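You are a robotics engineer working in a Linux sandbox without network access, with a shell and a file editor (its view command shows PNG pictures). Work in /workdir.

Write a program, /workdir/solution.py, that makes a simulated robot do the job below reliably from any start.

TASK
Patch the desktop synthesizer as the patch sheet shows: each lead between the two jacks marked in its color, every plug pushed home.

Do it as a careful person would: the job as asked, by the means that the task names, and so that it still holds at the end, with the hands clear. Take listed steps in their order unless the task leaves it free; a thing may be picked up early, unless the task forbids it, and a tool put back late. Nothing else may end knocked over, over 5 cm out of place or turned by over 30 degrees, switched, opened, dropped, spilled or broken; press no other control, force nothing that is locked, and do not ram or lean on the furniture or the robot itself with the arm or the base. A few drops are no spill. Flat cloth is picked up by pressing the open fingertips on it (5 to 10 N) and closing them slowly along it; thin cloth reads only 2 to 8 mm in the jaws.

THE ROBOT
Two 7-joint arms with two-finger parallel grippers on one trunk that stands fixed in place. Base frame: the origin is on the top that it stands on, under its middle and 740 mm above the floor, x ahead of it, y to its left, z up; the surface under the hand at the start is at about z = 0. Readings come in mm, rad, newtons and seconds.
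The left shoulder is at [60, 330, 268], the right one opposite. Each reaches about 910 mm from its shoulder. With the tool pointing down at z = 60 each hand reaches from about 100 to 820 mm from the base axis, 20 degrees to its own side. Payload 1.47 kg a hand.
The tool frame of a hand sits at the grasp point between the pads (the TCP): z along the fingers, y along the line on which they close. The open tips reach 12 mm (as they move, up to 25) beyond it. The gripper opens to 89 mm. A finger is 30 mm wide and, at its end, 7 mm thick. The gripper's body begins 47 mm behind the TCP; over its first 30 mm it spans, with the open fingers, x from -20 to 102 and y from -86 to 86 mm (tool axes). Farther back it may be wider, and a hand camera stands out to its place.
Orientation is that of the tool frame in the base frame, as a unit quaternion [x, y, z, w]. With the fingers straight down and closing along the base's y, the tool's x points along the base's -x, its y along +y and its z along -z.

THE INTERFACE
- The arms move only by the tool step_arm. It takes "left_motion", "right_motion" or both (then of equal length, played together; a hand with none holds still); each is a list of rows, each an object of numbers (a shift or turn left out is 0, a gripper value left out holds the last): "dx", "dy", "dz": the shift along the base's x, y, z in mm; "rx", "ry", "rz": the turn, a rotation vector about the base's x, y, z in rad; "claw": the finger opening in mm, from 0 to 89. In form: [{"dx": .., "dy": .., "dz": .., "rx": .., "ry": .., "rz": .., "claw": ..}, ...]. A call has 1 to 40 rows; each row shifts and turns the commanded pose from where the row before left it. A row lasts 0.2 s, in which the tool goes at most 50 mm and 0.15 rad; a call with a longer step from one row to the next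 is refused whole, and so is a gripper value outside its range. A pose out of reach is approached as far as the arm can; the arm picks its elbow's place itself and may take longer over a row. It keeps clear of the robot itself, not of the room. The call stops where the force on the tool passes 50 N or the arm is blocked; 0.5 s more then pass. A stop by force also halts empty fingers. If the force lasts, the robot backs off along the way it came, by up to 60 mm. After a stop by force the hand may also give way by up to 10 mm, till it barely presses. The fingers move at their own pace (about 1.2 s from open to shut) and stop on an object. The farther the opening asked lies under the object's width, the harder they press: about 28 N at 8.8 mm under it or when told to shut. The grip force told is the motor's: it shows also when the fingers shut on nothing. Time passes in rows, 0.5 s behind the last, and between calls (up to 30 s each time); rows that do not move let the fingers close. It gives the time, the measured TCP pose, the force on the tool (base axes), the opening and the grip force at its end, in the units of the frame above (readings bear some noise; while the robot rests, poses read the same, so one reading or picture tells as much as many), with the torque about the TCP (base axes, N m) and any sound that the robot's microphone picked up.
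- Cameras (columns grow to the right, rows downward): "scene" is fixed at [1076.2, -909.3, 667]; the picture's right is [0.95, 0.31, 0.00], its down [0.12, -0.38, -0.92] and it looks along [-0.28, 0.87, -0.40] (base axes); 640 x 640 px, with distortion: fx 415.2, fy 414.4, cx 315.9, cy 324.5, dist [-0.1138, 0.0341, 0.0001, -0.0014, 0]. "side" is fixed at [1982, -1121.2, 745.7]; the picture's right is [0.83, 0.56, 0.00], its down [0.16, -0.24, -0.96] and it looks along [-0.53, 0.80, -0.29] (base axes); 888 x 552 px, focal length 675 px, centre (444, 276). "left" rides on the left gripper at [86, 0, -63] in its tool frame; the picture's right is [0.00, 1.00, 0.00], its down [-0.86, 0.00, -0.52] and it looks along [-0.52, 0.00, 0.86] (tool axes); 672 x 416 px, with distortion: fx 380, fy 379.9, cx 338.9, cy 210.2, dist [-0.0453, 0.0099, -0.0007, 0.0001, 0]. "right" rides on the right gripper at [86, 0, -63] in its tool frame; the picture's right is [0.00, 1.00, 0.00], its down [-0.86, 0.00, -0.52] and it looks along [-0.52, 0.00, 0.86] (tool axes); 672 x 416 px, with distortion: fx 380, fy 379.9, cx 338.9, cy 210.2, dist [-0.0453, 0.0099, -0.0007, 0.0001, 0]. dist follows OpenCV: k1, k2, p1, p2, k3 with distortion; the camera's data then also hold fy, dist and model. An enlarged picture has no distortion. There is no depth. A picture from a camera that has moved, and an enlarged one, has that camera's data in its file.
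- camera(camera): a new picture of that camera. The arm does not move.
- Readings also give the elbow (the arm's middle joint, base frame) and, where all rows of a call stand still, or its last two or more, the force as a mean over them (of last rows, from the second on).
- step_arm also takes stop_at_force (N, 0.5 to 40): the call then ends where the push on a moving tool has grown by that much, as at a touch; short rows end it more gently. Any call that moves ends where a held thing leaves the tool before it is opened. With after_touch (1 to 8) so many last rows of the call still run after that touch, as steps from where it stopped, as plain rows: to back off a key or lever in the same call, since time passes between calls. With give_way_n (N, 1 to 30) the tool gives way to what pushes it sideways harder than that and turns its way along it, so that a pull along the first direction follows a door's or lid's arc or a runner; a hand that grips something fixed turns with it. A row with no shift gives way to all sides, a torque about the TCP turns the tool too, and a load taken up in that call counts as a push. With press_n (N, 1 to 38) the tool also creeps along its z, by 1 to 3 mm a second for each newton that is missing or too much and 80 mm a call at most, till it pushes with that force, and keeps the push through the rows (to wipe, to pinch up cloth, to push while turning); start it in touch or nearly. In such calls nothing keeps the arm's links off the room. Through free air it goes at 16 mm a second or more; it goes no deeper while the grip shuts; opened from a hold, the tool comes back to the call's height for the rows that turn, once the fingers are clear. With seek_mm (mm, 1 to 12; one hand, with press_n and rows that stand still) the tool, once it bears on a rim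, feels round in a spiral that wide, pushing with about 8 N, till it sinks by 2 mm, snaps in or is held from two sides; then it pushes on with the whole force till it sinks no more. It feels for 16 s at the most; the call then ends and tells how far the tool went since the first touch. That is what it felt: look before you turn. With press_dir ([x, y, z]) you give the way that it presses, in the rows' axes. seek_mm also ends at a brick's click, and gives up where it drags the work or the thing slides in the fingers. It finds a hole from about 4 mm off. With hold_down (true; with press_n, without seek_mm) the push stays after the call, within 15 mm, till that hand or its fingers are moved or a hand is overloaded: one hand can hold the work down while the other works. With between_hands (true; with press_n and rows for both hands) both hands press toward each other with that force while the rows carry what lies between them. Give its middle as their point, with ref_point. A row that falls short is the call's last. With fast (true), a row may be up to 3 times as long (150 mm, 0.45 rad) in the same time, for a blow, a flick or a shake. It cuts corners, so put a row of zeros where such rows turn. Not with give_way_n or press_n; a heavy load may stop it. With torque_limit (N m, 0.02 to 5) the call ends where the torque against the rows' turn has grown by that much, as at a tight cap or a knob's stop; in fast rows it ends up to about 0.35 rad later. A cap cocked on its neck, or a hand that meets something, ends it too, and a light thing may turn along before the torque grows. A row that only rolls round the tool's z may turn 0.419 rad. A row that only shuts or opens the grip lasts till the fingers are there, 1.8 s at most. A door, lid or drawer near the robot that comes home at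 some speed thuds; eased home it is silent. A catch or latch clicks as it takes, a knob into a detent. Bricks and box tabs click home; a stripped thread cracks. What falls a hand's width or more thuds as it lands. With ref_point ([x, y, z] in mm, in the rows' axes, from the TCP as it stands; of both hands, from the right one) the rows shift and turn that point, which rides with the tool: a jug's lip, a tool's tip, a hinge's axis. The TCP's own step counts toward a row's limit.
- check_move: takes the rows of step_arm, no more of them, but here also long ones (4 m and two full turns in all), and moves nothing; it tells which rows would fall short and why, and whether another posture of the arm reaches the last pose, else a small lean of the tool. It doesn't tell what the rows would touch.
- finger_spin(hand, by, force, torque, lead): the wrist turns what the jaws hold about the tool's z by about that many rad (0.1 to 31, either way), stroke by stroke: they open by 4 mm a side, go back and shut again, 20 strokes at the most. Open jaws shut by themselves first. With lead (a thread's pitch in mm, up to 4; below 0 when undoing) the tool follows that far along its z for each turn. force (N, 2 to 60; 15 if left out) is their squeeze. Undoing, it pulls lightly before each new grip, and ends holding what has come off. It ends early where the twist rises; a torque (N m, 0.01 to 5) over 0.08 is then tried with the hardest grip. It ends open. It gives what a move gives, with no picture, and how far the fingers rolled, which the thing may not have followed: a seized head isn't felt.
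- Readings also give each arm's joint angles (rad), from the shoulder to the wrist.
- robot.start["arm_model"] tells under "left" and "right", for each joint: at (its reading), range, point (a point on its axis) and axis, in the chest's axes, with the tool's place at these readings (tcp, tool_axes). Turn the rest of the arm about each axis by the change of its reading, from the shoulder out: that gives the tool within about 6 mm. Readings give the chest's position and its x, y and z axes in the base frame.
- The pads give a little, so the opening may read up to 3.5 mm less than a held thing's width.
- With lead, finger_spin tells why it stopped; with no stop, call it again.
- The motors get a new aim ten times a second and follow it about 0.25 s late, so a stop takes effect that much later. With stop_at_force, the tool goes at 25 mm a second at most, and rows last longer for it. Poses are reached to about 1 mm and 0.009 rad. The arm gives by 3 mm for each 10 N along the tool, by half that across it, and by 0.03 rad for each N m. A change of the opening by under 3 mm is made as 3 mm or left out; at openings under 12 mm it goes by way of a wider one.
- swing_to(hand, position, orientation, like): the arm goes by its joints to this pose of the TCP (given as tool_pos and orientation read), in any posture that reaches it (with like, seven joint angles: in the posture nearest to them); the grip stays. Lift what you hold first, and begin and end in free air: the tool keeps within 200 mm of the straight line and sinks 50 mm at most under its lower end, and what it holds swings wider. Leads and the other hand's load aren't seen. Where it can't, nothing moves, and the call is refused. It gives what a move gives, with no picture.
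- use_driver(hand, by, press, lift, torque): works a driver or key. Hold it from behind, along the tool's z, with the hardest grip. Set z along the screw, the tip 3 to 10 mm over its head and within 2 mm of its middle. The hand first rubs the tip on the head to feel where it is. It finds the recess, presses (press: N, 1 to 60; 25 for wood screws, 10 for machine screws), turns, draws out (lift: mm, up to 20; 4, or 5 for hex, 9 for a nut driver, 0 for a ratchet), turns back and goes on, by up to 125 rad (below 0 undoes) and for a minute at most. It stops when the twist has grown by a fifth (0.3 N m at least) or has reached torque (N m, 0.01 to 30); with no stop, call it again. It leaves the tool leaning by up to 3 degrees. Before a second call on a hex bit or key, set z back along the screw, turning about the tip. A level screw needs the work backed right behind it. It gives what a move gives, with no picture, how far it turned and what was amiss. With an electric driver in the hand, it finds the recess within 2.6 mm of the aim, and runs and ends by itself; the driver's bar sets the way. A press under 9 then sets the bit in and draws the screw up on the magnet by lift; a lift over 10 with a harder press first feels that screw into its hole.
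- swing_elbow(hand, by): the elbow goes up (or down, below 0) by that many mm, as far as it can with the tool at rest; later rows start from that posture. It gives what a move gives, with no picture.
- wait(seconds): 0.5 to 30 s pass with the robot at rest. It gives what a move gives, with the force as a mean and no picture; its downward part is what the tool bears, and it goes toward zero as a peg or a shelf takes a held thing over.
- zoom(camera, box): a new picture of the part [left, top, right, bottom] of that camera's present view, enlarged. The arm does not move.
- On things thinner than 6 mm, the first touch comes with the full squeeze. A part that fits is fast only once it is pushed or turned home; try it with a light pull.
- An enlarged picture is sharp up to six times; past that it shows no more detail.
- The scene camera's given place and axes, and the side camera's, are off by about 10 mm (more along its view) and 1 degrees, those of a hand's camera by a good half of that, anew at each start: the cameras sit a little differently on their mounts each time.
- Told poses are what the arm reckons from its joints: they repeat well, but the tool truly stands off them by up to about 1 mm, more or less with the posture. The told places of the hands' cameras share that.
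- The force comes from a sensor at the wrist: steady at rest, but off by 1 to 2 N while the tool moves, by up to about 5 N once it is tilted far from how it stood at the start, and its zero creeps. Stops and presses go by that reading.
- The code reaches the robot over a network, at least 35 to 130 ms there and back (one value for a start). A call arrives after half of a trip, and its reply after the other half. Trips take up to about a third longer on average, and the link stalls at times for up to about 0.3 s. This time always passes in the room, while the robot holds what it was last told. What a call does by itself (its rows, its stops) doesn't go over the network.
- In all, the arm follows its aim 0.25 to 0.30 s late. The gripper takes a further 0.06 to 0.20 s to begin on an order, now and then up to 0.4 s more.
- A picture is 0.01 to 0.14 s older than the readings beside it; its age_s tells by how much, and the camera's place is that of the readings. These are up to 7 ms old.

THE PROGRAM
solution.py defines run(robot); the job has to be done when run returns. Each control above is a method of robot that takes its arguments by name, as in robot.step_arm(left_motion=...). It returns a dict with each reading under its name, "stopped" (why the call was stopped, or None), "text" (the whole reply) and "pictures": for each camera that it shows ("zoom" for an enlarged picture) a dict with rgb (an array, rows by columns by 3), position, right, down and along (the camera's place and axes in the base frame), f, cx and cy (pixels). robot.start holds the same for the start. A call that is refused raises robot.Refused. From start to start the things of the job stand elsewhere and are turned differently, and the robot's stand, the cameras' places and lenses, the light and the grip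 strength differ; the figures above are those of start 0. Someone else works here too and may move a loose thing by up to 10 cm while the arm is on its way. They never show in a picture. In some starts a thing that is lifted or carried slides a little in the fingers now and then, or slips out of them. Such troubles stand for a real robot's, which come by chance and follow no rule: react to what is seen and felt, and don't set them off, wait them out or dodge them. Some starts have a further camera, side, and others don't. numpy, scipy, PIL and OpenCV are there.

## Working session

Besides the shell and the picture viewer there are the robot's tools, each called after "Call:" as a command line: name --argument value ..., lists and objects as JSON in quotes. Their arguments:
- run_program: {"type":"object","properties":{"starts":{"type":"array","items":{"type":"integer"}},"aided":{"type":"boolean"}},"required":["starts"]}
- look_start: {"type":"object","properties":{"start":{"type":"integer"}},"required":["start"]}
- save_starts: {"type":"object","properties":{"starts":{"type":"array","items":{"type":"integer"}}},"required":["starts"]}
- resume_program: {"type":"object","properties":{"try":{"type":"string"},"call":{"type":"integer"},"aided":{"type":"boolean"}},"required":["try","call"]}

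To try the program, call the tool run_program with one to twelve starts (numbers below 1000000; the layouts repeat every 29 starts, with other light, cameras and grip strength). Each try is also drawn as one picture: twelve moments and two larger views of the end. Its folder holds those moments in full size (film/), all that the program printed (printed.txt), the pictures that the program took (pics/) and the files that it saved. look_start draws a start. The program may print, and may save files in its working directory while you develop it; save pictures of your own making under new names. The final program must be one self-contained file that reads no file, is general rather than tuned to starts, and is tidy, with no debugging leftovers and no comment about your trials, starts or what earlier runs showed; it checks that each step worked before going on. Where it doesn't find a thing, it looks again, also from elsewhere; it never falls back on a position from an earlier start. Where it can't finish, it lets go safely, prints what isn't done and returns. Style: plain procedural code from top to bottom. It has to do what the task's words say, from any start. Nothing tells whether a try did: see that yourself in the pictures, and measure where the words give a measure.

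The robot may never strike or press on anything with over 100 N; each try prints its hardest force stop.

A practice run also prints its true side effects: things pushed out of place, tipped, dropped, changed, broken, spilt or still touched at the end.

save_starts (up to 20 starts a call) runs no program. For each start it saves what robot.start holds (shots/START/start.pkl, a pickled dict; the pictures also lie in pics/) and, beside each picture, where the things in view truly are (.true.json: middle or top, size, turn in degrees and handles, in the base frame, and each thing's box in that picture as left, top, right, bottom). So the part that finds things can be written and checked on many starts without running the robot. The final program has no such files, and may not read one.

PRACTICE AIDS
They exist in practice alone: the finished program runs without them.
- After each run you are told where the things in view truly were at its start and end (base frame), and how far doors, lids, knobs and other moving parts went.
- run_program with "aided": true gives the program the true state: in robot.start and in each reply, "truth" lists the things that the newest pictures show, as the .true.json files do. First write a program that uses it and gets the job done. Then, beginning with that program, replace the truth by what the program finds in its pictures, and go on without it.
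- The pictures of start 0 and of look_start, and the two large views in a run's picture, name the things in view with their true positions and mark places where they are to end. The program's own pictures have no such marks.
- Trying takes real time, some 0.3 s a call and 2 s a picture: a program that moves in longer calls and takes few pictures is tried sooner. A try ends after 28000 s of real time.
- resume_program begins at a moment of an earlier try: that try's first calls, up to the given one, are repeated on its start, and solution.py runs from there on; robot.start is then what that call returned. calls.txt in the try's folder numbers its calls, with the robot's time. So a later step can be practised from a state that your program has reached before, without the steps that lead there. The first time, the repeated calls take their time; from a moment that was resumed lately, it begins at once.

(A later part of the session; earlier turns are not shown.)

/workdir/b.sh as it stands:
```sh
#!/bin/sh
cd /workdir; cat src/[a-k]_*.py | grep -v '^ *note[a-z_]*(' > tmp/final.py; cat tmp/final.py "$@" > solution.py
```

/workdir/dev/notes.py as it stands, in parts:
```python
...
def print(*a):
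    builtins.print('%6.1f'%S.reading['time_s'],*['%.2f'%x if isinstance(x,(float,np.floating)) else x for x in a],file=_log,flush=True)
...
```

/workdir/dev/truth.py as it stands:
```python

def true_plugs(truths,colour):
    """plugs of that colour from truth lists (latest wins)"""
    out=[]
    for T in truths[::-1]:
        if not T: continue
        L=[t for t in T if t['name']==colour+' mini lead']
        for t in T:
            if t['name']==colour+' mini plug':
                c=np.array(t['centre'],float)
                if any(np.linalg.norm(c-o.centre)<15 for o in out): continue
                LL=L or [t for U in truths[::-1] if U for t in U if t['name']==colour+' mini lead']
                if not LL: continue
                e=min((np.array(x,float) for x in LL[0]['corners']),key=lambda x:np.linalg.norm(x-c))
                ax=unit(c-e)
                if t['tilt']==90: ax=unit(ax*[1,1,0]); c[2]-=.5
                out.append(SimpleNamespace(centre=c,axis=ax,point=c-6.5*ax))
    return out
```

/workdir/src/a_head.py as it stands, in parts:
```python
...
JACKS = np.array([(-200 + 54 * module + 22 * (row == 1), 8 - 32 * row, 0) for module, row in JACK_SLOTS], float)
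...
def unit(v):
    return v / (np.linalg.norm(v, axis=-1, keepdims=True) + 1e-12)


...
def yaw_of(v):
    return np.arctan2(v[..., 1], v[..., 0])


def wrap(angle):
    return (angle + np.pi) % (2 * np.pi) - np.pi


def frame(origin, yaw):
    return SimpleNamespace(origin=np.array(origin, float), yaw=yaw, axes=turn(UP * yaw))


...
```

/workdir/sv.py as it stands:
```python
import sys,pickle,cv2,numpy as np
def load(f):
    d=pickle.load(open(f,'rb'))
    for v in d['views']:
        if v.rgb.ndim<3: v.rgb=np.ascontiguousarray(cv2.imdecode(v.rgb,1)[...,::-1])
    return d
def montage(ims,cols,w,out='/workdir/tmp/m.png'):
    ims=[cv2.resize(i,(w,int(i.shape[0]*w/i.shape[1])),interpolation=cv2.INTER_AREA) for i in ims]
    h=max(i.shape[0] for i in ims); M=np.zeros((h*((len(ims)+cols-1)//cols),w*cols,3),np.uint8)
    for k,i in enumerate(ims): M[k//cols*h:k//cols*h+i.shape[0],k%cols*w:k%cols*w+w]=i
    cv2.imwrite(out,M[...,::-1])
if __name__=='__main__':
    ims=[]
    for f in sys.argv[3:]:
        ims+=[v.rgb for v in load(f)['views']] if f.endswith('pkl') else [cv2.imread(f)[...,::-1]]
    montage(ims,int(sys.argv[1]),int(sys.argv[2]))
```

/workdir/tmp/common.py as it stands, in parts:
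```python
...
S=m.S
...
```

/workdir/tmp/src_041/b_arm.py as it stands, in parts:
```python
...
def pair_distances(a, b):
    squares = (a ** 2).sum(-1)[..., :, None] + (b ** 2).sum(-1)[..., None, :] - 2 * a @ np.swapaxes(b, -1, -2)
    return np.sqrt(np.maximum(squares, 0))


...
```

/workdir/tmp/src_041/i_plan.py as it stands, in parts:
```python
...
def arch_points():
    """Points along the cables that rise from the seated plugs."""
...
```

View /workdir/tmp/m.png

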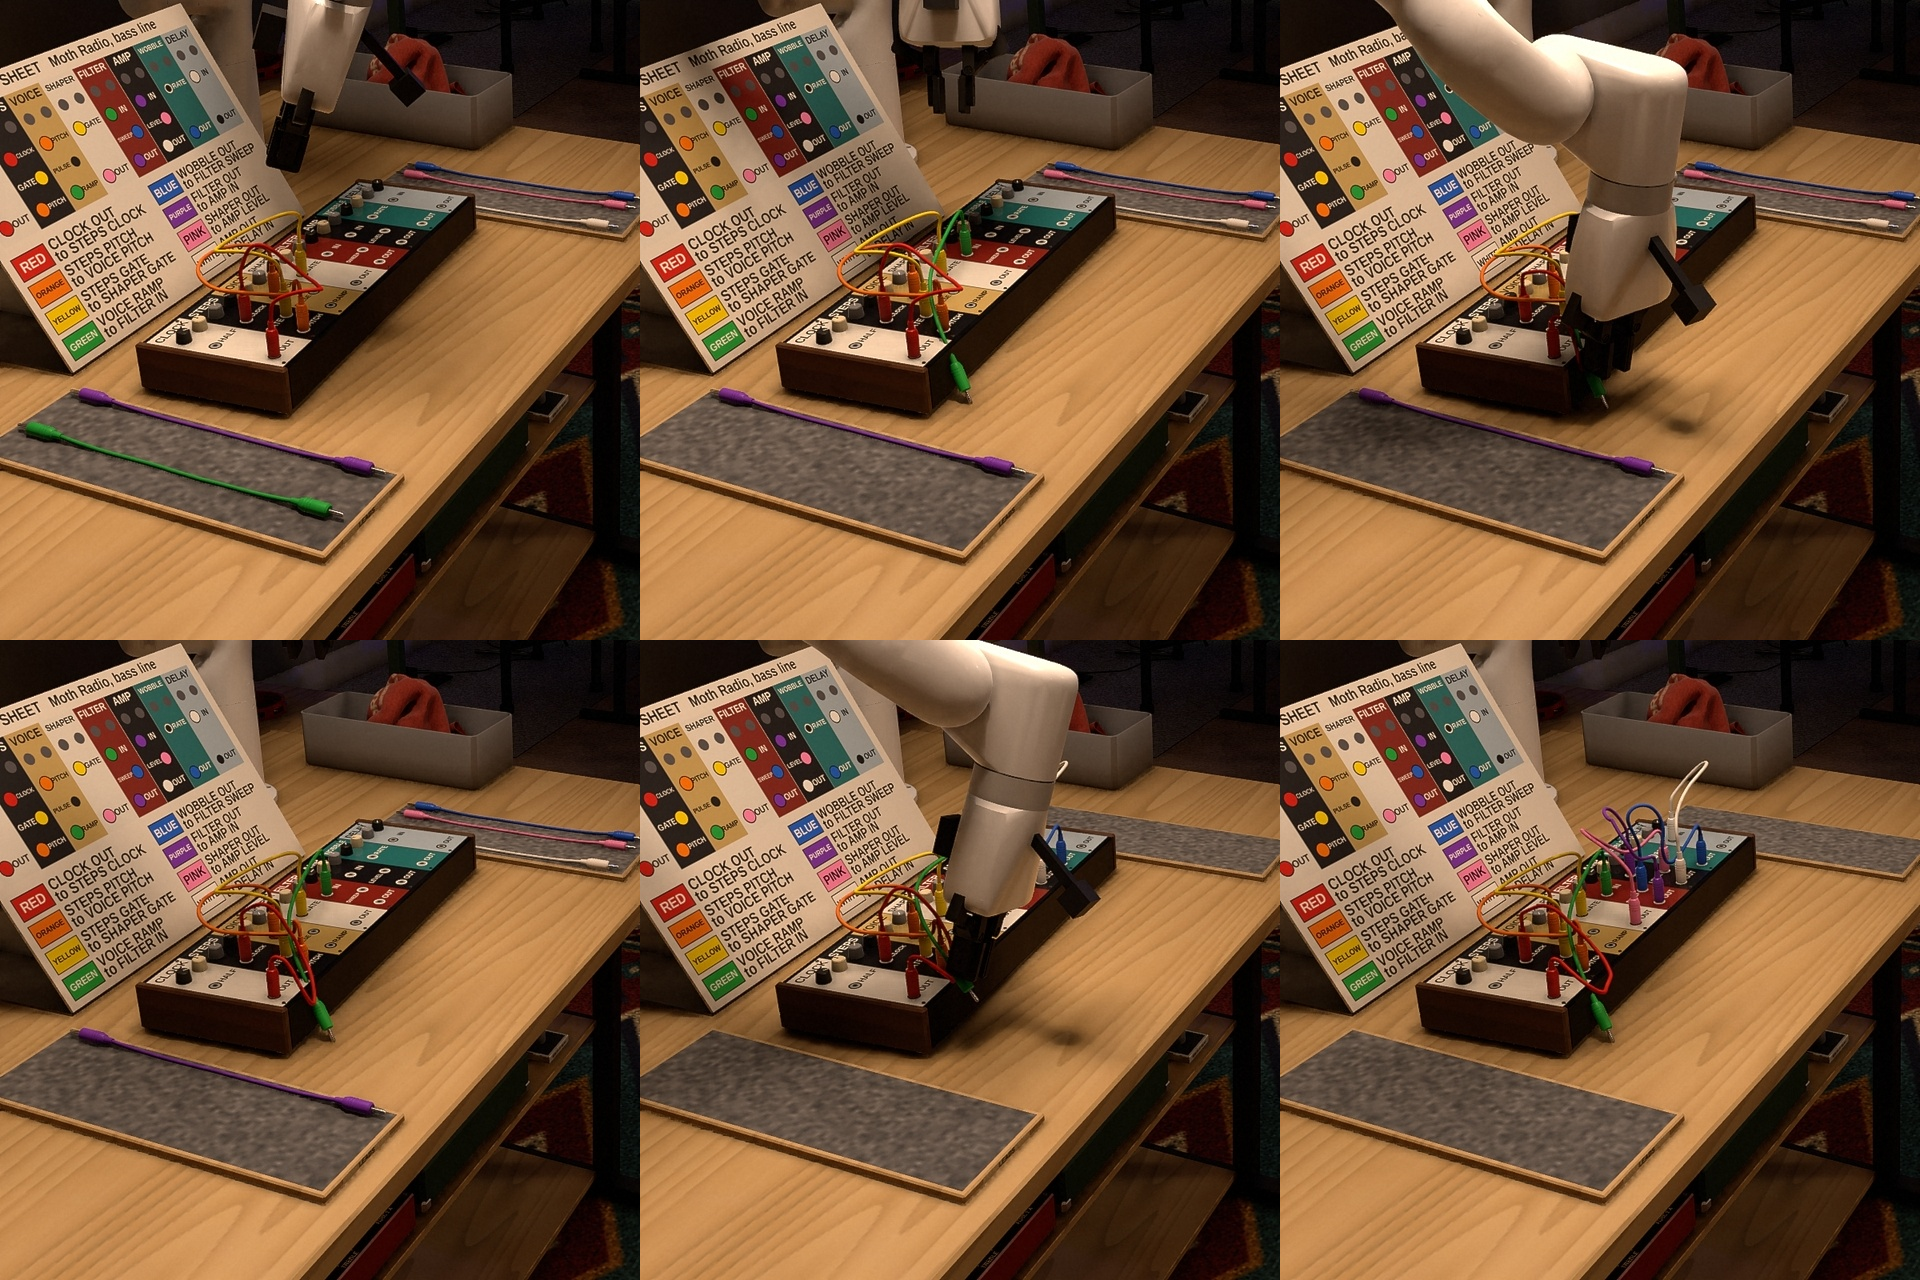

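```bash
cd /workdir && ./b.sh dev/truth.py && cat tmp/jz.py tmp/pr.py; ls runs/041_start387/views | tail -12 | tr '\n' ' '; python3 tmp/jz.py 11 32 runs/041_start387/views/238*_tip.pkl runs/041_start387/views/26[6-9]*_check.pkl runs/041_start387/views/27*_check.pkl
```

```text
"""jz.py JACK R pkls : crops round a jack"""
from common import *
j,R=int(sys.argv[1]),float(sys.argv[2]); ims=[]
for f in sys.argv[3:]:
    d=restore(f); P=m.to_base(S.synth,m.JACKS[j]+12*m.UP)
    for v in d['views']:
        if not m.in_picture(v,P): continue
        c=m.project(v,P); k=160/(R*v.f/np.linalg.norm(P-v.told[0]))
        ims.append(cv2.warpAffine(v.rgb,np.array([[k,0,160-c[0]*k],[0,k,160-c[1]*k]]),(320,320),flags=cv2.INTER_CUBIC))
montage(ims,min(5,len(ims)),320)
import re,glob,sys,numpy as np
for f in sorted(glob.glob('runs/03[14]_start*/log.txt')):
    seqs=[];cur=None;jack=None;k=0
    for l in open(f):
        w=l.replace('[',' ').replace(']',' ').split()
        if len(w)<2: continue
        m=re.search(r' [lr] j(\d+) ',l)
        if m: jack=int(m.group(1))
        if w[1]=='sideways': k=0
        if w[1]=='from': cur=dict(t=float(w[0]),j=jack,k=k,z0=float(w[2]),p=[]); seqs.append(cur); k+=1
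        if w[1]=='press': cur['p'].append((float(w[2]),float(w[5]),w[6]=='True'))
    pk=[];odd=[];zs=[]
    for s in seqs:
        P=s['p']; i=next((i for i,p in enumerate(P) if p[2]),None)
        if i is None: odd.append('%d:j%d#%d NO %.0fN z%.0f>%.0f'%(s['t'],s['j'],s['k'],max([p[1] for p in P]+[0]),s['z0'],P[-1][0] if P else 0)); continue
        before=max([p[1] for p in P[:i]]+[0]); pk.append(before)
        if s['k']: odd.append('%d:j%d#%d %.0f>%.0fN dz%.1f'%(s['t'],s['j'],s['k'],before,P[i][1],P[max(i-1,0)][0]-P[-1][0]))
        else: zs.append((P[max(i-1,0)][0]-P[-1][0],P[-1][0],P[i][1]-before))
    zs=np.array(zs)
    print(f[14:17],'F',np.percentile(pk,[0,50,100]).round().astype(int),'dz',np.percentile(zs[:,0],[0,50,100]).round(1),'end',np.percentile(zs[:,1],[0,50,100]).round(1),*odd,sep=' ')
2122_plug.pkl 2174_tip.pkl 2236_plug.pkl 2303_tip.pkl 2351_plug.pkl 2388_tip.pkl 2488_plug.pkl 2560_tip.pkl 2610_plug.pkl 2649_tip.pkl 2701_check.pkl tables.pkl Traceback (most recent call last):
  File "/workdir/tmp/jz.py", line 5, in <module>
    d=restore(f); P=m.to_base(S.synth,m.JACKS[j]+12*m.UP)
  File "/workdir/tmp/common.py", line 10, in restore
    d=load(f); S=m.S
  File "/workdir/sv.py", line 3, in load
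    d=pickle.load(open(f,'rb'))
                  ~~~~^^^^^^^^
FileNotFoundError: [Errno 2] No such file or directory: 'runs/041_start387/views/26[6-9]*_check.pkl'
```

```bash
cd /workdir && python3 tmp/jz.py 11 32 runs/041_start387/views/2388_tip.pkl runs/041_start387/views/2488_plug.pkl runs/041_start387/views/2560_tip.pkl runs/041_start387/views/2649_tip.pkl runs/041_start387/views/2701_check.pkl; sed -i "s#runs/03\[14\]_start\*#runs/0[34][145]_start*#" tmp/pr.py; python3 tmp/pr.py | tail -36 | cut -c1-230
```

```text
325 F [ 8 15 22] dz [1.9 2.9 4.1] end [1.8 6.4 7.2]
326 F [10 19 22] dz [1.5 3.8 5.2] end [3.1 6.1 8.6]
328 F [ 9 18 26] dz [1.7 3.4 5.2] end [2.2 4.7 6.2]
330 F [ 8 15 35] dz [1.5 3.  4.6] end [1.6 5.3 6.6] 341:j1#0 NO 34N z13>1 359:j1#1 35>40N dz0.1
333 F [ 9 18 22] dz [1.9 3.8 4.4] end [3.4 5.1 7.1]
334 F [10 16 23] dz [1.5 2.7 4.7] end [2.3 5.2 8.1] 3059:j5#0 NO 30N z15>10 3078:j5#1 15>17N dz2.1
335 F [ 9 19 25] dz [1.4 3.2 5. ] end [2.9 5.1 7.2] 1861:j18#0 NO 29N z16>2 1883:j18#1 NO 13N z8>-1 1895:j18#2 10>12N dz2.2
337 F [ 8 17 25] dz [1.3 2.8 4.1] end [3.2 5.6 7.6]
338 F [10 16 30] dz [1.5 3.7 4.6] end [0.8 4.7 6.7] 1246:j14#0 NO 29N z16>3 1269:j14#1 10>11N dz2.4 1510:j12#0 NO 26N z19>-1 1533:j12#1 NO 0N z-1>0 1539:j12#2 NO 40N z16>-1 1565:j12#3 NO 21N z2>-0
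344 F [10 20 24] dz [1.9 3.  4.2] end [0.6 4.9 7.4] 3044:j11#0 NO 30N z18>-0 3067:j11#1 NO 45N z6>1 3086:j11#2 22>24N dz1.1
345 F [ 9 19 22] dz [2.  3.3 4.1] end [4.4 5.3 6.6]
346 F [ 8 12 24] dz [1.7 2.6 4.5] end [1.6 5.  6.8]
349 F [10 18 23] dz [1.5 3.  5.8] end [2.4 5.5 7. ]
351 F [ 9 18 24] dz [1.3 3.2 4.1] end [0.9 5.4 7.3]
352 F [ 8 16 26] dz [1.5 3.  4.3] end [1.3 4.1 5.9]
354 F [ 9 16 22] dz [1.7 3.  4.3] end [2.8 5.7 7.4]
356 F [ 9 17 24] dz [1.8 3.3 4.8] end [ 2.5  5.8 11.3]
357 F [ 8 18 25] dz [1.2 2.8 4.4] end [-0.9  5.2  8.2]
360 F [12 17 25] dz [1.4 3.3 4.7] end [0.7 4.1 6.2] 2288:j18#0 NO 30N z16>3 2310:j18#1 NO 33N z5>-1
361 F [10 16 24] dz [1.3 3.3 4.4] end [0.9 5.5 7.4]
363 F [ 9 15 26] dz [1.9 2.5 4.6] end [2.8 5.2 7.9]
374 F [ 8 19 25] dz [1.5 3.9 6.1] end [2.1 5.5 6.8]
375 F [ 9 15 24] dz [1.5 3.  4.7] end [5.2 5.9 7.7]
376 F [ 9 16 26] dz [1.5 2.1 5.8] end [2.2 5.4 7. ]
377 F [10 15 21] dz [1.8 3.8 4.4] end [2.2 4.2 6.2]
378 F [10 14 23] dz [1.6 2.4 4.7] end [4.1 5.2 7.5]
379 F [10 19 28] dz [1.5 3.4 4.9] end [0.8 4.2 6.7]
380 F [ 8 15 25] dz [1.5 3.1 4.4] end [2.4 5.4 6.7]
381 F [11 18 26] dz [1.6 3.3 6.2] end [1.6 5.1 6.7]
382 F [10 15 22] dz [1.4 3.4 4.8] end [2.9 4.4 7.4]
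383 F [ 8 12 23] dz [1.7 2.2 3.9] end [2.  5.4 7.2]
384 F [ 9 15 20] dz [1.5 3.  4.3] end [3.3 5.1 7.7]
385 F [ 8 15 23] dz [1.6 2.5 4.2] end [4.3 5.6 6.9] 1182:j11#0 NO 29N z14>10 1201:j11#1 NO 15N z3>-0 1212:j11#2 10>10N dz2.3
386 F [ 9 17 26] dz [1.7 3.4 5.7] end [2.7 4.9 6.5]
387 F [10 18 41] dz [1.4 2.9 4.5] end [2.9 4.4 8.7] 1430:j12#0 NO 30N z17>12 2405:j11#0 NO 30N z17>5 2426:j11#1 41>40N dz1.7
388 F [10 16 28] dz [1.5 3.4 4.4] end [3.7 4.9 6. ]
```

View /workdir/tmp/m.png

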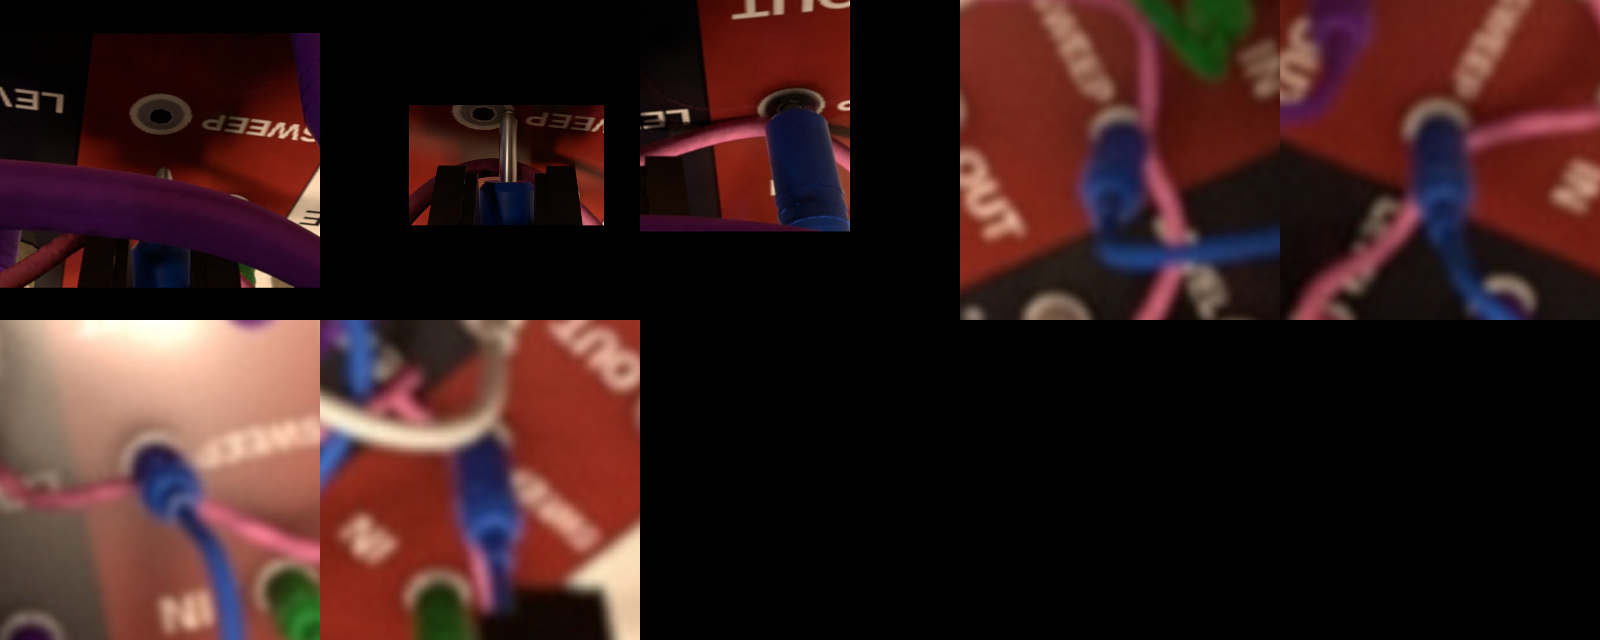

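```bash
cd /workdir && cat tmp/lo.py; cat tmp/c3.py; ls runs/041_start388/views | tr '\n' ' '; sed -n '/^def cable_holds/,$p' src/h_plug.py
```

```text
from common import *
import collections
PATCH=dict(red=[1,2],yellow=[3,8],orange=[4,5],green=[7,10],pink=[9,14],blue=[11,17],purple=[12,13],white=[15,18])
COL={j:c for c,J in PATCH.items() for j in J}
S.synth=m.frame([0,0,0],0)
rows=collections.defaultdict(list)
for f in sorted(glob.glob('runs/03[14-9]_start*/log.txt')):
    S.seated={}; last=None; pend=None
    for l in open(f):
        w=l.replace('[',' ').replace(']',' ').split()
        if len(w)<3: continue
        if w[1]=='then':
            last=None
            if w[2] in 'lr': last=(int(w[3][1:]),[int(x) for x in w[w.index('rest')+1:][:3]] if 'rest' in w else None,int(w[8]))
        if w[1]=='==' and w[2] in PATCH and last and int(w[3])>len(S.seated):
            j,rest,yaw=last
            if rest:
                A=m.arch_points(); line=np.linspace(m.JACKS[j],rest,22)[1:,:2]
                near=m.pair_distances(A[:,:2],line).min(1)
                pend=(j,rest,A[near<15,2].max(initial=0),yaw)
            S.seated[j]=COL[j]; last=None
        elif pend and (w[1]=='seen' or 'not where' in l):
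            off=int(w[w.index('off')+1]) if w[1]=='seen' else 120
            rows[(COL[pend[0]],pend[0],int(round(pend[1][0]/60)*60),int(round(pend[1][1]/100)*100),int(pend[2]/20)*20)].append(off); pend=None
for k in sorted(rows,key=lambda k:(k[4],k)): print(k,rows[k])
from common import *
import collections
m.note=print
for f,c in zip(sys.argv[1::2],sys.argv[2::2]):
    d=restore(f); V=d['views']; S.hand='right'
    m.look_round=lambda t,tw:V if tw<0 else []
    for h in m.HANDS: S.reading[h+'_joint angles']=m.PARKED
    t=time.time()
    print(f[5:],c,'feet',m.to_frame(S.synth,[m.foot_of(h) for h in m.HANDS]+[[0,0,0]])[:,:2].round().tolist(),[show(p) for p in S.lying[c]])
    ends=[(m.to_base(S.synth, m.JACKS[m.seated_jack(c)] + 35 * m.UP), m.UP, (False, True))]+[(plug.point - m.POINT_TO_CABLE * plug.axis, -plug.axis, (True, False)) for plug in S.lying[c]]
    for e in ends:
        P,sh=m.trace_cable(c,V,e[0],e[1]); print('  trace',m.to_frame(S.synth,P[::3]).round().astype(int).tolist(),(10*sh[::3]).round().astype(int).tolist())
    H=[h for e in ends for h in m.cable_holds(c,V,*e)][::2]+S.lying[c]
    for h in H:
        g=m.moving_grips(h,m.ROLLS); T=m.takings(g,None)
        p=m.plan_laying(c,T) if T else None
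        print('  ',h.beyond,m.to_frame(S.synth,h.point).round(),'grips',len(g),'takings',collections.Counter(t.hand[0] for t in T),p and m.describe(p))
    print('  places',[(round(k,1),m.to_frame(S.synth,p.point)[:2].round().tolist()) for k,p in m.loose_ends(c,m.seated_jack(c))],'%.0fs'%(time.time()-t))
0134_search.pkl 0170_search.pkl 0196_search.pkl 0256_plug.pkl 0324_tip.pkl 0371_plug.pkl 0403_tip.pkl 0459_plug.pkl 0525_tip.pkl 0574_plug.pkl 0601_tip.pkl 0662_plug.pkl 0720_tip.pkl 0768_plug.pkl 0809_tip.pkl 0898_plug.pkl 0965_tip.pkl 1018_plug.pkl 1024_plug.pkl 1069_check.pkl 1092_search.pkl 1112_search.pkl 1133_search.pkl 1158_plug.pkl 1195_check.pkl 1217_search.pkl 1240_search.pkl 1261_search.pkl 1294_cable.pkl 1327_check.pkl 1349_search.pkl 1369_search.pkl 1388_search.pkl 1407_plug.pkl 1447_check.pkl 1460_search.pkl 1484_search.pkl 1504_search.pkl 1537_cable.pkl 1569_plug.pkl 1633_tip.pkl 1678_plug.pkl 1706_tip.pkl 1765_plug.pkl 1825_tip.pkl 1871_plug.pkl 1914_tip.pkl 1976_plug.pkl 2045_tip.pkl 2100_plug.pkl 2136_tip.pkl 2228_plug.pkl 2284_tip.pkl 2332_plug.pkl 2374_tip.pkl 2428_check.pkl 2443_search.pkl 2467_search.pkl 2489_search.pkl 2516_plug.pkl 2566_check.pkl 2587_search.pkl 2607_search.pkl 2626_search.pkl 2640_plug.pkl 2681_check.pkl 2694_search.pkl 2718_search.pkl 2739_search.pkl 2772_cable.pkl 2812_check.pkl 2828_search.pkl 2852_search.pkl 2875_search.pkl 2901_plug.pkl 2934_check.pkl 2958_search.pkl 2979_search.pkl 3001_search.pkl 3034_cable.pkl 3064_check.pkl 3088_search.pkl 3109_search.pkl 3131_search.pkl 3152_plug.pkl 3190_check.pkl 3205_search.pkl 3228_search.pkl 3248_search.pkl 3269_plug.pkl 3308_check.pkl 3321_search.pkl 3346_search.pkl 3367_search.pkl 3400_cable.pkl 3438_check.pkl 3454_search.pkl 3478_search.pkl 3499_search.pkl 3533_cable.pkl 3572_check.pkl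 3588_search.pkl 3610_search.pkl 3631_search.pkl 3665_cable.pkl 3703_check.pkl tables.pkl def cable_holds(colour, views, start, way, loose_ends):
    """Places to take the cable, followed from one end; loose_ends tells whether that end and the other are loose.
    A hold is like a level plug that points along the cable to a loose plug, which lies so much beyond it."""
    points, shown = trace_cable(colour, views, start, way)
    holds = []
    for k in range(2, len(points) - 2):
        along = unit(points[k + 2] - points[k - 2])
        lengths = np.where(loose_ends, [k * TRACE_STEP, CABLE_LENGTH - k * TRACE_STEP], np.inf) + POINT_TO_CABLE
        if min(shown[k - 2:k + 3].min(), shown[:k + 3].mean()) > 0.5 and abs(along[2]) < 0.7 and lengths.min() < 195:
            holds.append(SimpleNamespace(point=points[k] - UP * min(height_of(points[k]) - LEAST_HEIGHT, 8),
                                         axis=heading(yaw_of(along if lengths.argmin() else -along)), beyond=lengths.min()))
    return holds


# ---------------------------------------------------------------- the plug in the fingers

def held_axis(tilt):
    return np.stack([np.sin(tilt), np.zeros_like(tilt, float), np.cos(tilt)], -1)


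def held_picture(hand, around=()):
    position, axes = pose_now(hand)
    corners = np.array([[x, y, z] for x, z in ((-2, 60), (8, 22)) for y in (-14, 14)])
    return look_closer(hand, np.array([*(corners @ axes.T + position), *around]))


def pin_outline(camera, tilt):
    """Spots on the outline of the pin and the barrel's rim, from the ball of the tip: (spots, outward ways, weights)."""
    axis, side = held_axis(tilt), heading(np.pi / 2)
    sight = unit(PINCH + PINCH_TO_TIP * axis - camera)
    ahead, near = unit(axis - (axis @ sight) * sight), held_axis(tilt + np.pi / 2)
    ways = [np.cos(angle) * ahead + np.sin(angle) * side for angle in np.linspace(-1.05, 1.05, 7)]
    spots = [(PIN_RADIUS * way, way, 0.25 / 7) for way in ways]
    spots += [(k * PIN_RADIUS * side - back * axis, k * side, 0.4 / 16) for back in range(1, 9) for k in (-1, 1)]
    face, bulge = (PIN_RADIUS - PIN_LENGTH) * axis, np.sign(near @ ahead) * near
    spots += [(face + k * w * side + np.sqrt(25 - w * w) * bulge, ahead, 0.35 / 8) for w in (2.4, 3, 3.6, 4.2) for k in (-1, 1)]
    return [np.array(part) for part in zip(*spots)]


def find_tip(views, level, expected_tilt):
    """Where the ball of the held plug's tip is in the tool; in the last picture it stands at that level."""
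    position, axes = views[-1].tool
    camera = (camera_pose(views[-1])[0] - position) @ axes
    roots = [np.sqrt(cv2.GaussianBlur(view.rgb.astype(np.float32), (0, 0), view.f / 1000) + 4) for view in views]
    ahead, sideways = (part.reshape(-1, 1) for part in np.meshgrid(np.arange(-9, 33, 0.2), np.arange(-2, 2.1, 0.2)))
    arms = (ahead * np.cross(UP, axes[:, 1]) + sideways * axes[:, 1] + (level - (position + axes @ PINCH)[2]) * UP) @ axes
    fits = [(0, None)]
    for tilt in np.radians(np.arange(4, 90, 4)):
        near = arms[np.abs(np.arctan2(arms[:, 0], arms[:, 2]) - tilt) < 0.09]
        if len(near):
            spots, ways, weights = pin_outline(camera, tilt)
            contrast = 1
            for view, image in zip(views, roots):
                inner, outer = (sample(view, (PINCH + near[:, None] + spots + gap * ways) @ view.tool[1].T + view.tool[0], image)
                                for gap in (-0.25, 0.25))
                contrast = contrast * (np.linalg.norm(outer - inner, axis=2) + 0.15)
            scores = (contrast ** (0.5 / len(views)) @ weights - 0.5 * (tilt - expected_tilt) ** 2
                      - 0.003 * (np.linalg.norm(near, axis=1) - PINCH_TO_TIP) ** 2)
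            fits.append((scores.max(), PINCH + near[scores.argmax()]))
    score, ball = max(fits, key=lambda fit: fit[0])
    note("pin", score, ball)
    if score < 0.6:
        raise Setback("no plug shows in the fingers")
    return ball
```

```bash
cd /workdir && cat > tmp/lo2.py <<'E'
from common import *
import collections
PATCH=dict(red=[1,2],yellow=[3,8],orange=[4,5],green=[7,10],pink=[9,14],blue=[11,17],purple=[12,13],white=[15,18])
COL={j:c for c,J in PATCH.items() for j in J}
S.synth=m.frame([0,0,0],0)
A_=(0,2,5,7,10,11,14,16,17,18,19,20,21,22,23,24)
rows=[]
for f in sorted(glob.glob('runs/03[145]_start*/log.txt')+glob.glob('runs/04[1-9]_start*/log.txt')):
    S.seated={}; last=None; pend=None; st=int(f.split('start')[1].split('/')[0])
    for l in open(f):
        w=l.replace('[',' ').replace(']',' ').split()
        if len(w)<3: continue
        if w[1]=='then':
            last=None
            if w[2] in 'lr': last=(int(w[3][1:]),np.array([int(x) for x in w[w.index('rest')+1:][:3]]) if 'rest' in w else None,int(w[8]),int(w[10]))
        if w[1]=='==' and w[2] in PATCH and last and int(w[3])>len(S.seated):
            j,rest,yaw,H=last
            if rest is not None:
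                A=m.arch_points(); line=np.linspace(m.JACKS[j],rest,22)[6:,:2]
                pend=(j,rest,m.pair_distances(A[:,:2],line).min(),yaw,H)
            S.seated[j]=COL[j]; last=None
        elif pend and w[1]=='seen':
            p=np.array(list(map(float,w[3:6]))); j,rest,gap,yaw,H=pend; pend=None
            d=m.unit((rest-m.JACKS[j])*[1,1,0]); e=p-rest
            rows.append((st,st%29 in A_,j,e@d,e@np.cross(m.UP,d),int(w[w.index('dip')+1]),min(gap,200),np.degrees(m.wrap(np.radians(yaw+180)-m.yaw_of(d))),H,rest[2]))
R=np.array(rows,float); R=R[R[:,9]<0]
print(len(R))
for lo,hi in((-90,-45),(-45,-25),(-25,-5),(-5,5),(5,25),(25,45),(45,90)):
    r=R[(R[:,7]>=lo)&(R[:,7]<hi)]
    if len(r): print('angle',lo,hi,len(r),'along',np.percentile(r[:,3],[5,50,95]).round(),'side',np.percentile(r[:,4],[5,25,50,75,95]).round(),'dip',np.percentile(r[:,5],[50,90,100]))
for lo,hi in((0,15),(15,30),(30,45),(45,60),(60,80),(80,201)):
    r=R[(R[:,6]>=lo)&(R[:,6]<hi)]
    if len(r): print('gap',lo,hi,len(r),'dip',np.percentile(r[:,5],[50,90,100]),(r[:,5]>35).sum())
for j in sorted(set(R[R[:,1]>0,2])):
    r=R[(R[:,1]>0)&(R[:,2]==j)]; print('A j',j,len(r),'ang',np.median(r[:,7]).round(),'gap',np.median(r[:,6]).round(),'side',r[:,4].round().astype(int).tolist(),'dip',r[:,5].max())
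E
python3 tmp/lo2.py; python3 tmp/c3.py runs/041_start388/views/1294_cable.pkl green | cut -c1-260
```

```text
347
angle -90 -45 22 along [-50. -33.  -8.] side [-109.  -74.  -42.  -29.  -21.] dip [17.5 20.9 24. ]
angle -45 -25 64 along [-47.   7.  12.] side [-56. -19.  -7.  -3.   8.] dip [17.  51.7 61. ]
angle -25 -5 73 along [-1. 13. 19.] side [-47.  -4.   2.   4.  21.] dip [14. 53. 56.]
angle -5 5 16 along [-8. 14. 17.] side [-10.  -3.   8.  12.  17.] dip [12.5 19.5 24. ]
angle 5 25 52 along [-80.  13.  17.] side [-8. -4. -1. 14. 42.] dip [15.  23.9 53. ]
angle 25 45 95 along [-42.   6.  15.] side [-0.  5. 11. 20. 36.] dip [13. 17. 57.]
angle 45 90 25 along [-63. -10.   4.] side [13. 15. 24. 34. 36.] dip [14.  19.8 57. ]
gap 0 15 22 dip [52. 54. 54.] 12
gap 15 30 30 dip [22.  52.1 57. ] 5
gap 30 45 54 dip [15. 23. 57.] 3
gap 45 60 46 dip [14.  20.5 61. ] 2
gap 60 80 34 dip [12.  17.4 21. ] 0
gap 80 201 161 dip [13. 17. 53.] 1
A j 1.0 17 ang 10.0 gap 200.0 side [2, 4, 3, 9, -4, 4, 2, -1, -3, -2, -5, 3, 1, 5, 2, -16, 4] dip 16.0
A j 4.0 1 ang -10.0 gap 102.0 side [1] dip 12.0
A j 5.0 8 ang -30.0 gap 42.0 side [-13, -27, -24, -3, 4, -7, -4, 2] dip 25.0
A j 8.0 17 ang 30.0 gap 105.0 side [-10, 3, 5, 6, -4, 1, 5, -1, 6, 2, -5, -9, 1, 2, 4, 4, 0] dip 17.0
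A j 9.0 1 ang -30.0 gap 81.0 side [-10] dip 14.0
A j 10.0 15 ang -30.0 gap 49.0 side [-3, 1, -89, 0, -1, -1, -2, -6, -2, -4, -4, -6, 0, -41, -50] dip 61.0
A j 12.0 17 ang -30.0 gap 31.0 side [-3, -1, -59, 7, -6, -7, -29, 41, -3, -4, 28, -2, -9, -4, -4, 52, -3] dip 57.0
A j 14.0 17 ang -10.0 gap 76.0 side [3, 2, 12, 9, -26, -19, 7, 11, -8, -6, 12, 12, 0, 4, -1, 12, 10] dip 15.0
A j 15.0 2 ang 40.0 gap 21.0 side [38, 7] dip 57.0
A j 17.0 18 ang -5.0 gap 54.0 side [3, 8, 3, -1, -8, 17, 10, 0, -3, 4, 5, -3, 2, 9, 5, 14, 9, 3] dip 15.0
A j 18.0 16 ang 30.0 gap 95.0 side [7, 12, 3, -80, 2, 9, 1, -44, 8, 10, 9, 18, 9, -23, 18, 9] dip 53.0
041_start388/views/1294_cable.pkl green feet [[337.0, 341.0], [-321.0, 399.0], [13.0, 430.0]] ['0.74 [-178  -94  -28] y-131 d62']
  trace [[16, 8, 35], [4, 5, 54], [-18, -2, 61], [-41, -7, 62], [-63, -13, 54], [-86, -18, 52], [-109, -25, 52], [-129, -36, 45], [-139, -35, 25], [-132, -21, 8], [-114, -8, 1]] [0, 10, 10, 10, 10, 10, 10, 10, 9, 7, 7]
  trace [[-171, -86, -8], [-163, -89, 14], [-158, -95, 36], [-155, -101, 59], [-151, -106, 82], [-146, -111, 105], [-140, -114, 129], [-134, -117, 152], [-128, -123, 174], [-122, -130, 196], [-115, -135, 218]] [0, 7, 3, 3, 3, 3, 3, 3, 3, 3, 3]
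   192.0 [-48.  -9.  52.] grips 30 takings Counter({'r': 30, 'l': 28}) None
   176.0 [-63. -13.  46.] grips 30 takings Counter({'r': 30, 'l': 28}) None
   160.0 [-79. -16.  44.] grips 30 takings Counter({'r': 30, 'l': 28}) None
   144.0 [-94. -20.  44.] grips 30 takings Counter({'r': 30, 'l': 26}) None
   128.0 [-109.  -25.   44.] grips 26 takings Counter({'r': 26, 'l': 22}) None
   112.0 [-122.  -33.   40.] grips 14 takings Counter({'r': 14, 'l': 8}) None
   64.0 [-136.  -27.    6.] grips 0 takings Counter() None
   48.0 [-127.  -16.    6.] grips 0 takings Counter() None
   0 [-178.  -94.  -28.] grips 0 takings Counter() None
  places [(np.float64(1.1), [-149.0, -130.0]), (np.float64(1.0), [-122.0, -157.0]), (np.float64(1.3), [124.0, -178.0]), (np.float64(0.6), [154.0, -157.0]), (np.float64(1.1), [181.0, -130.0])] 21s
```

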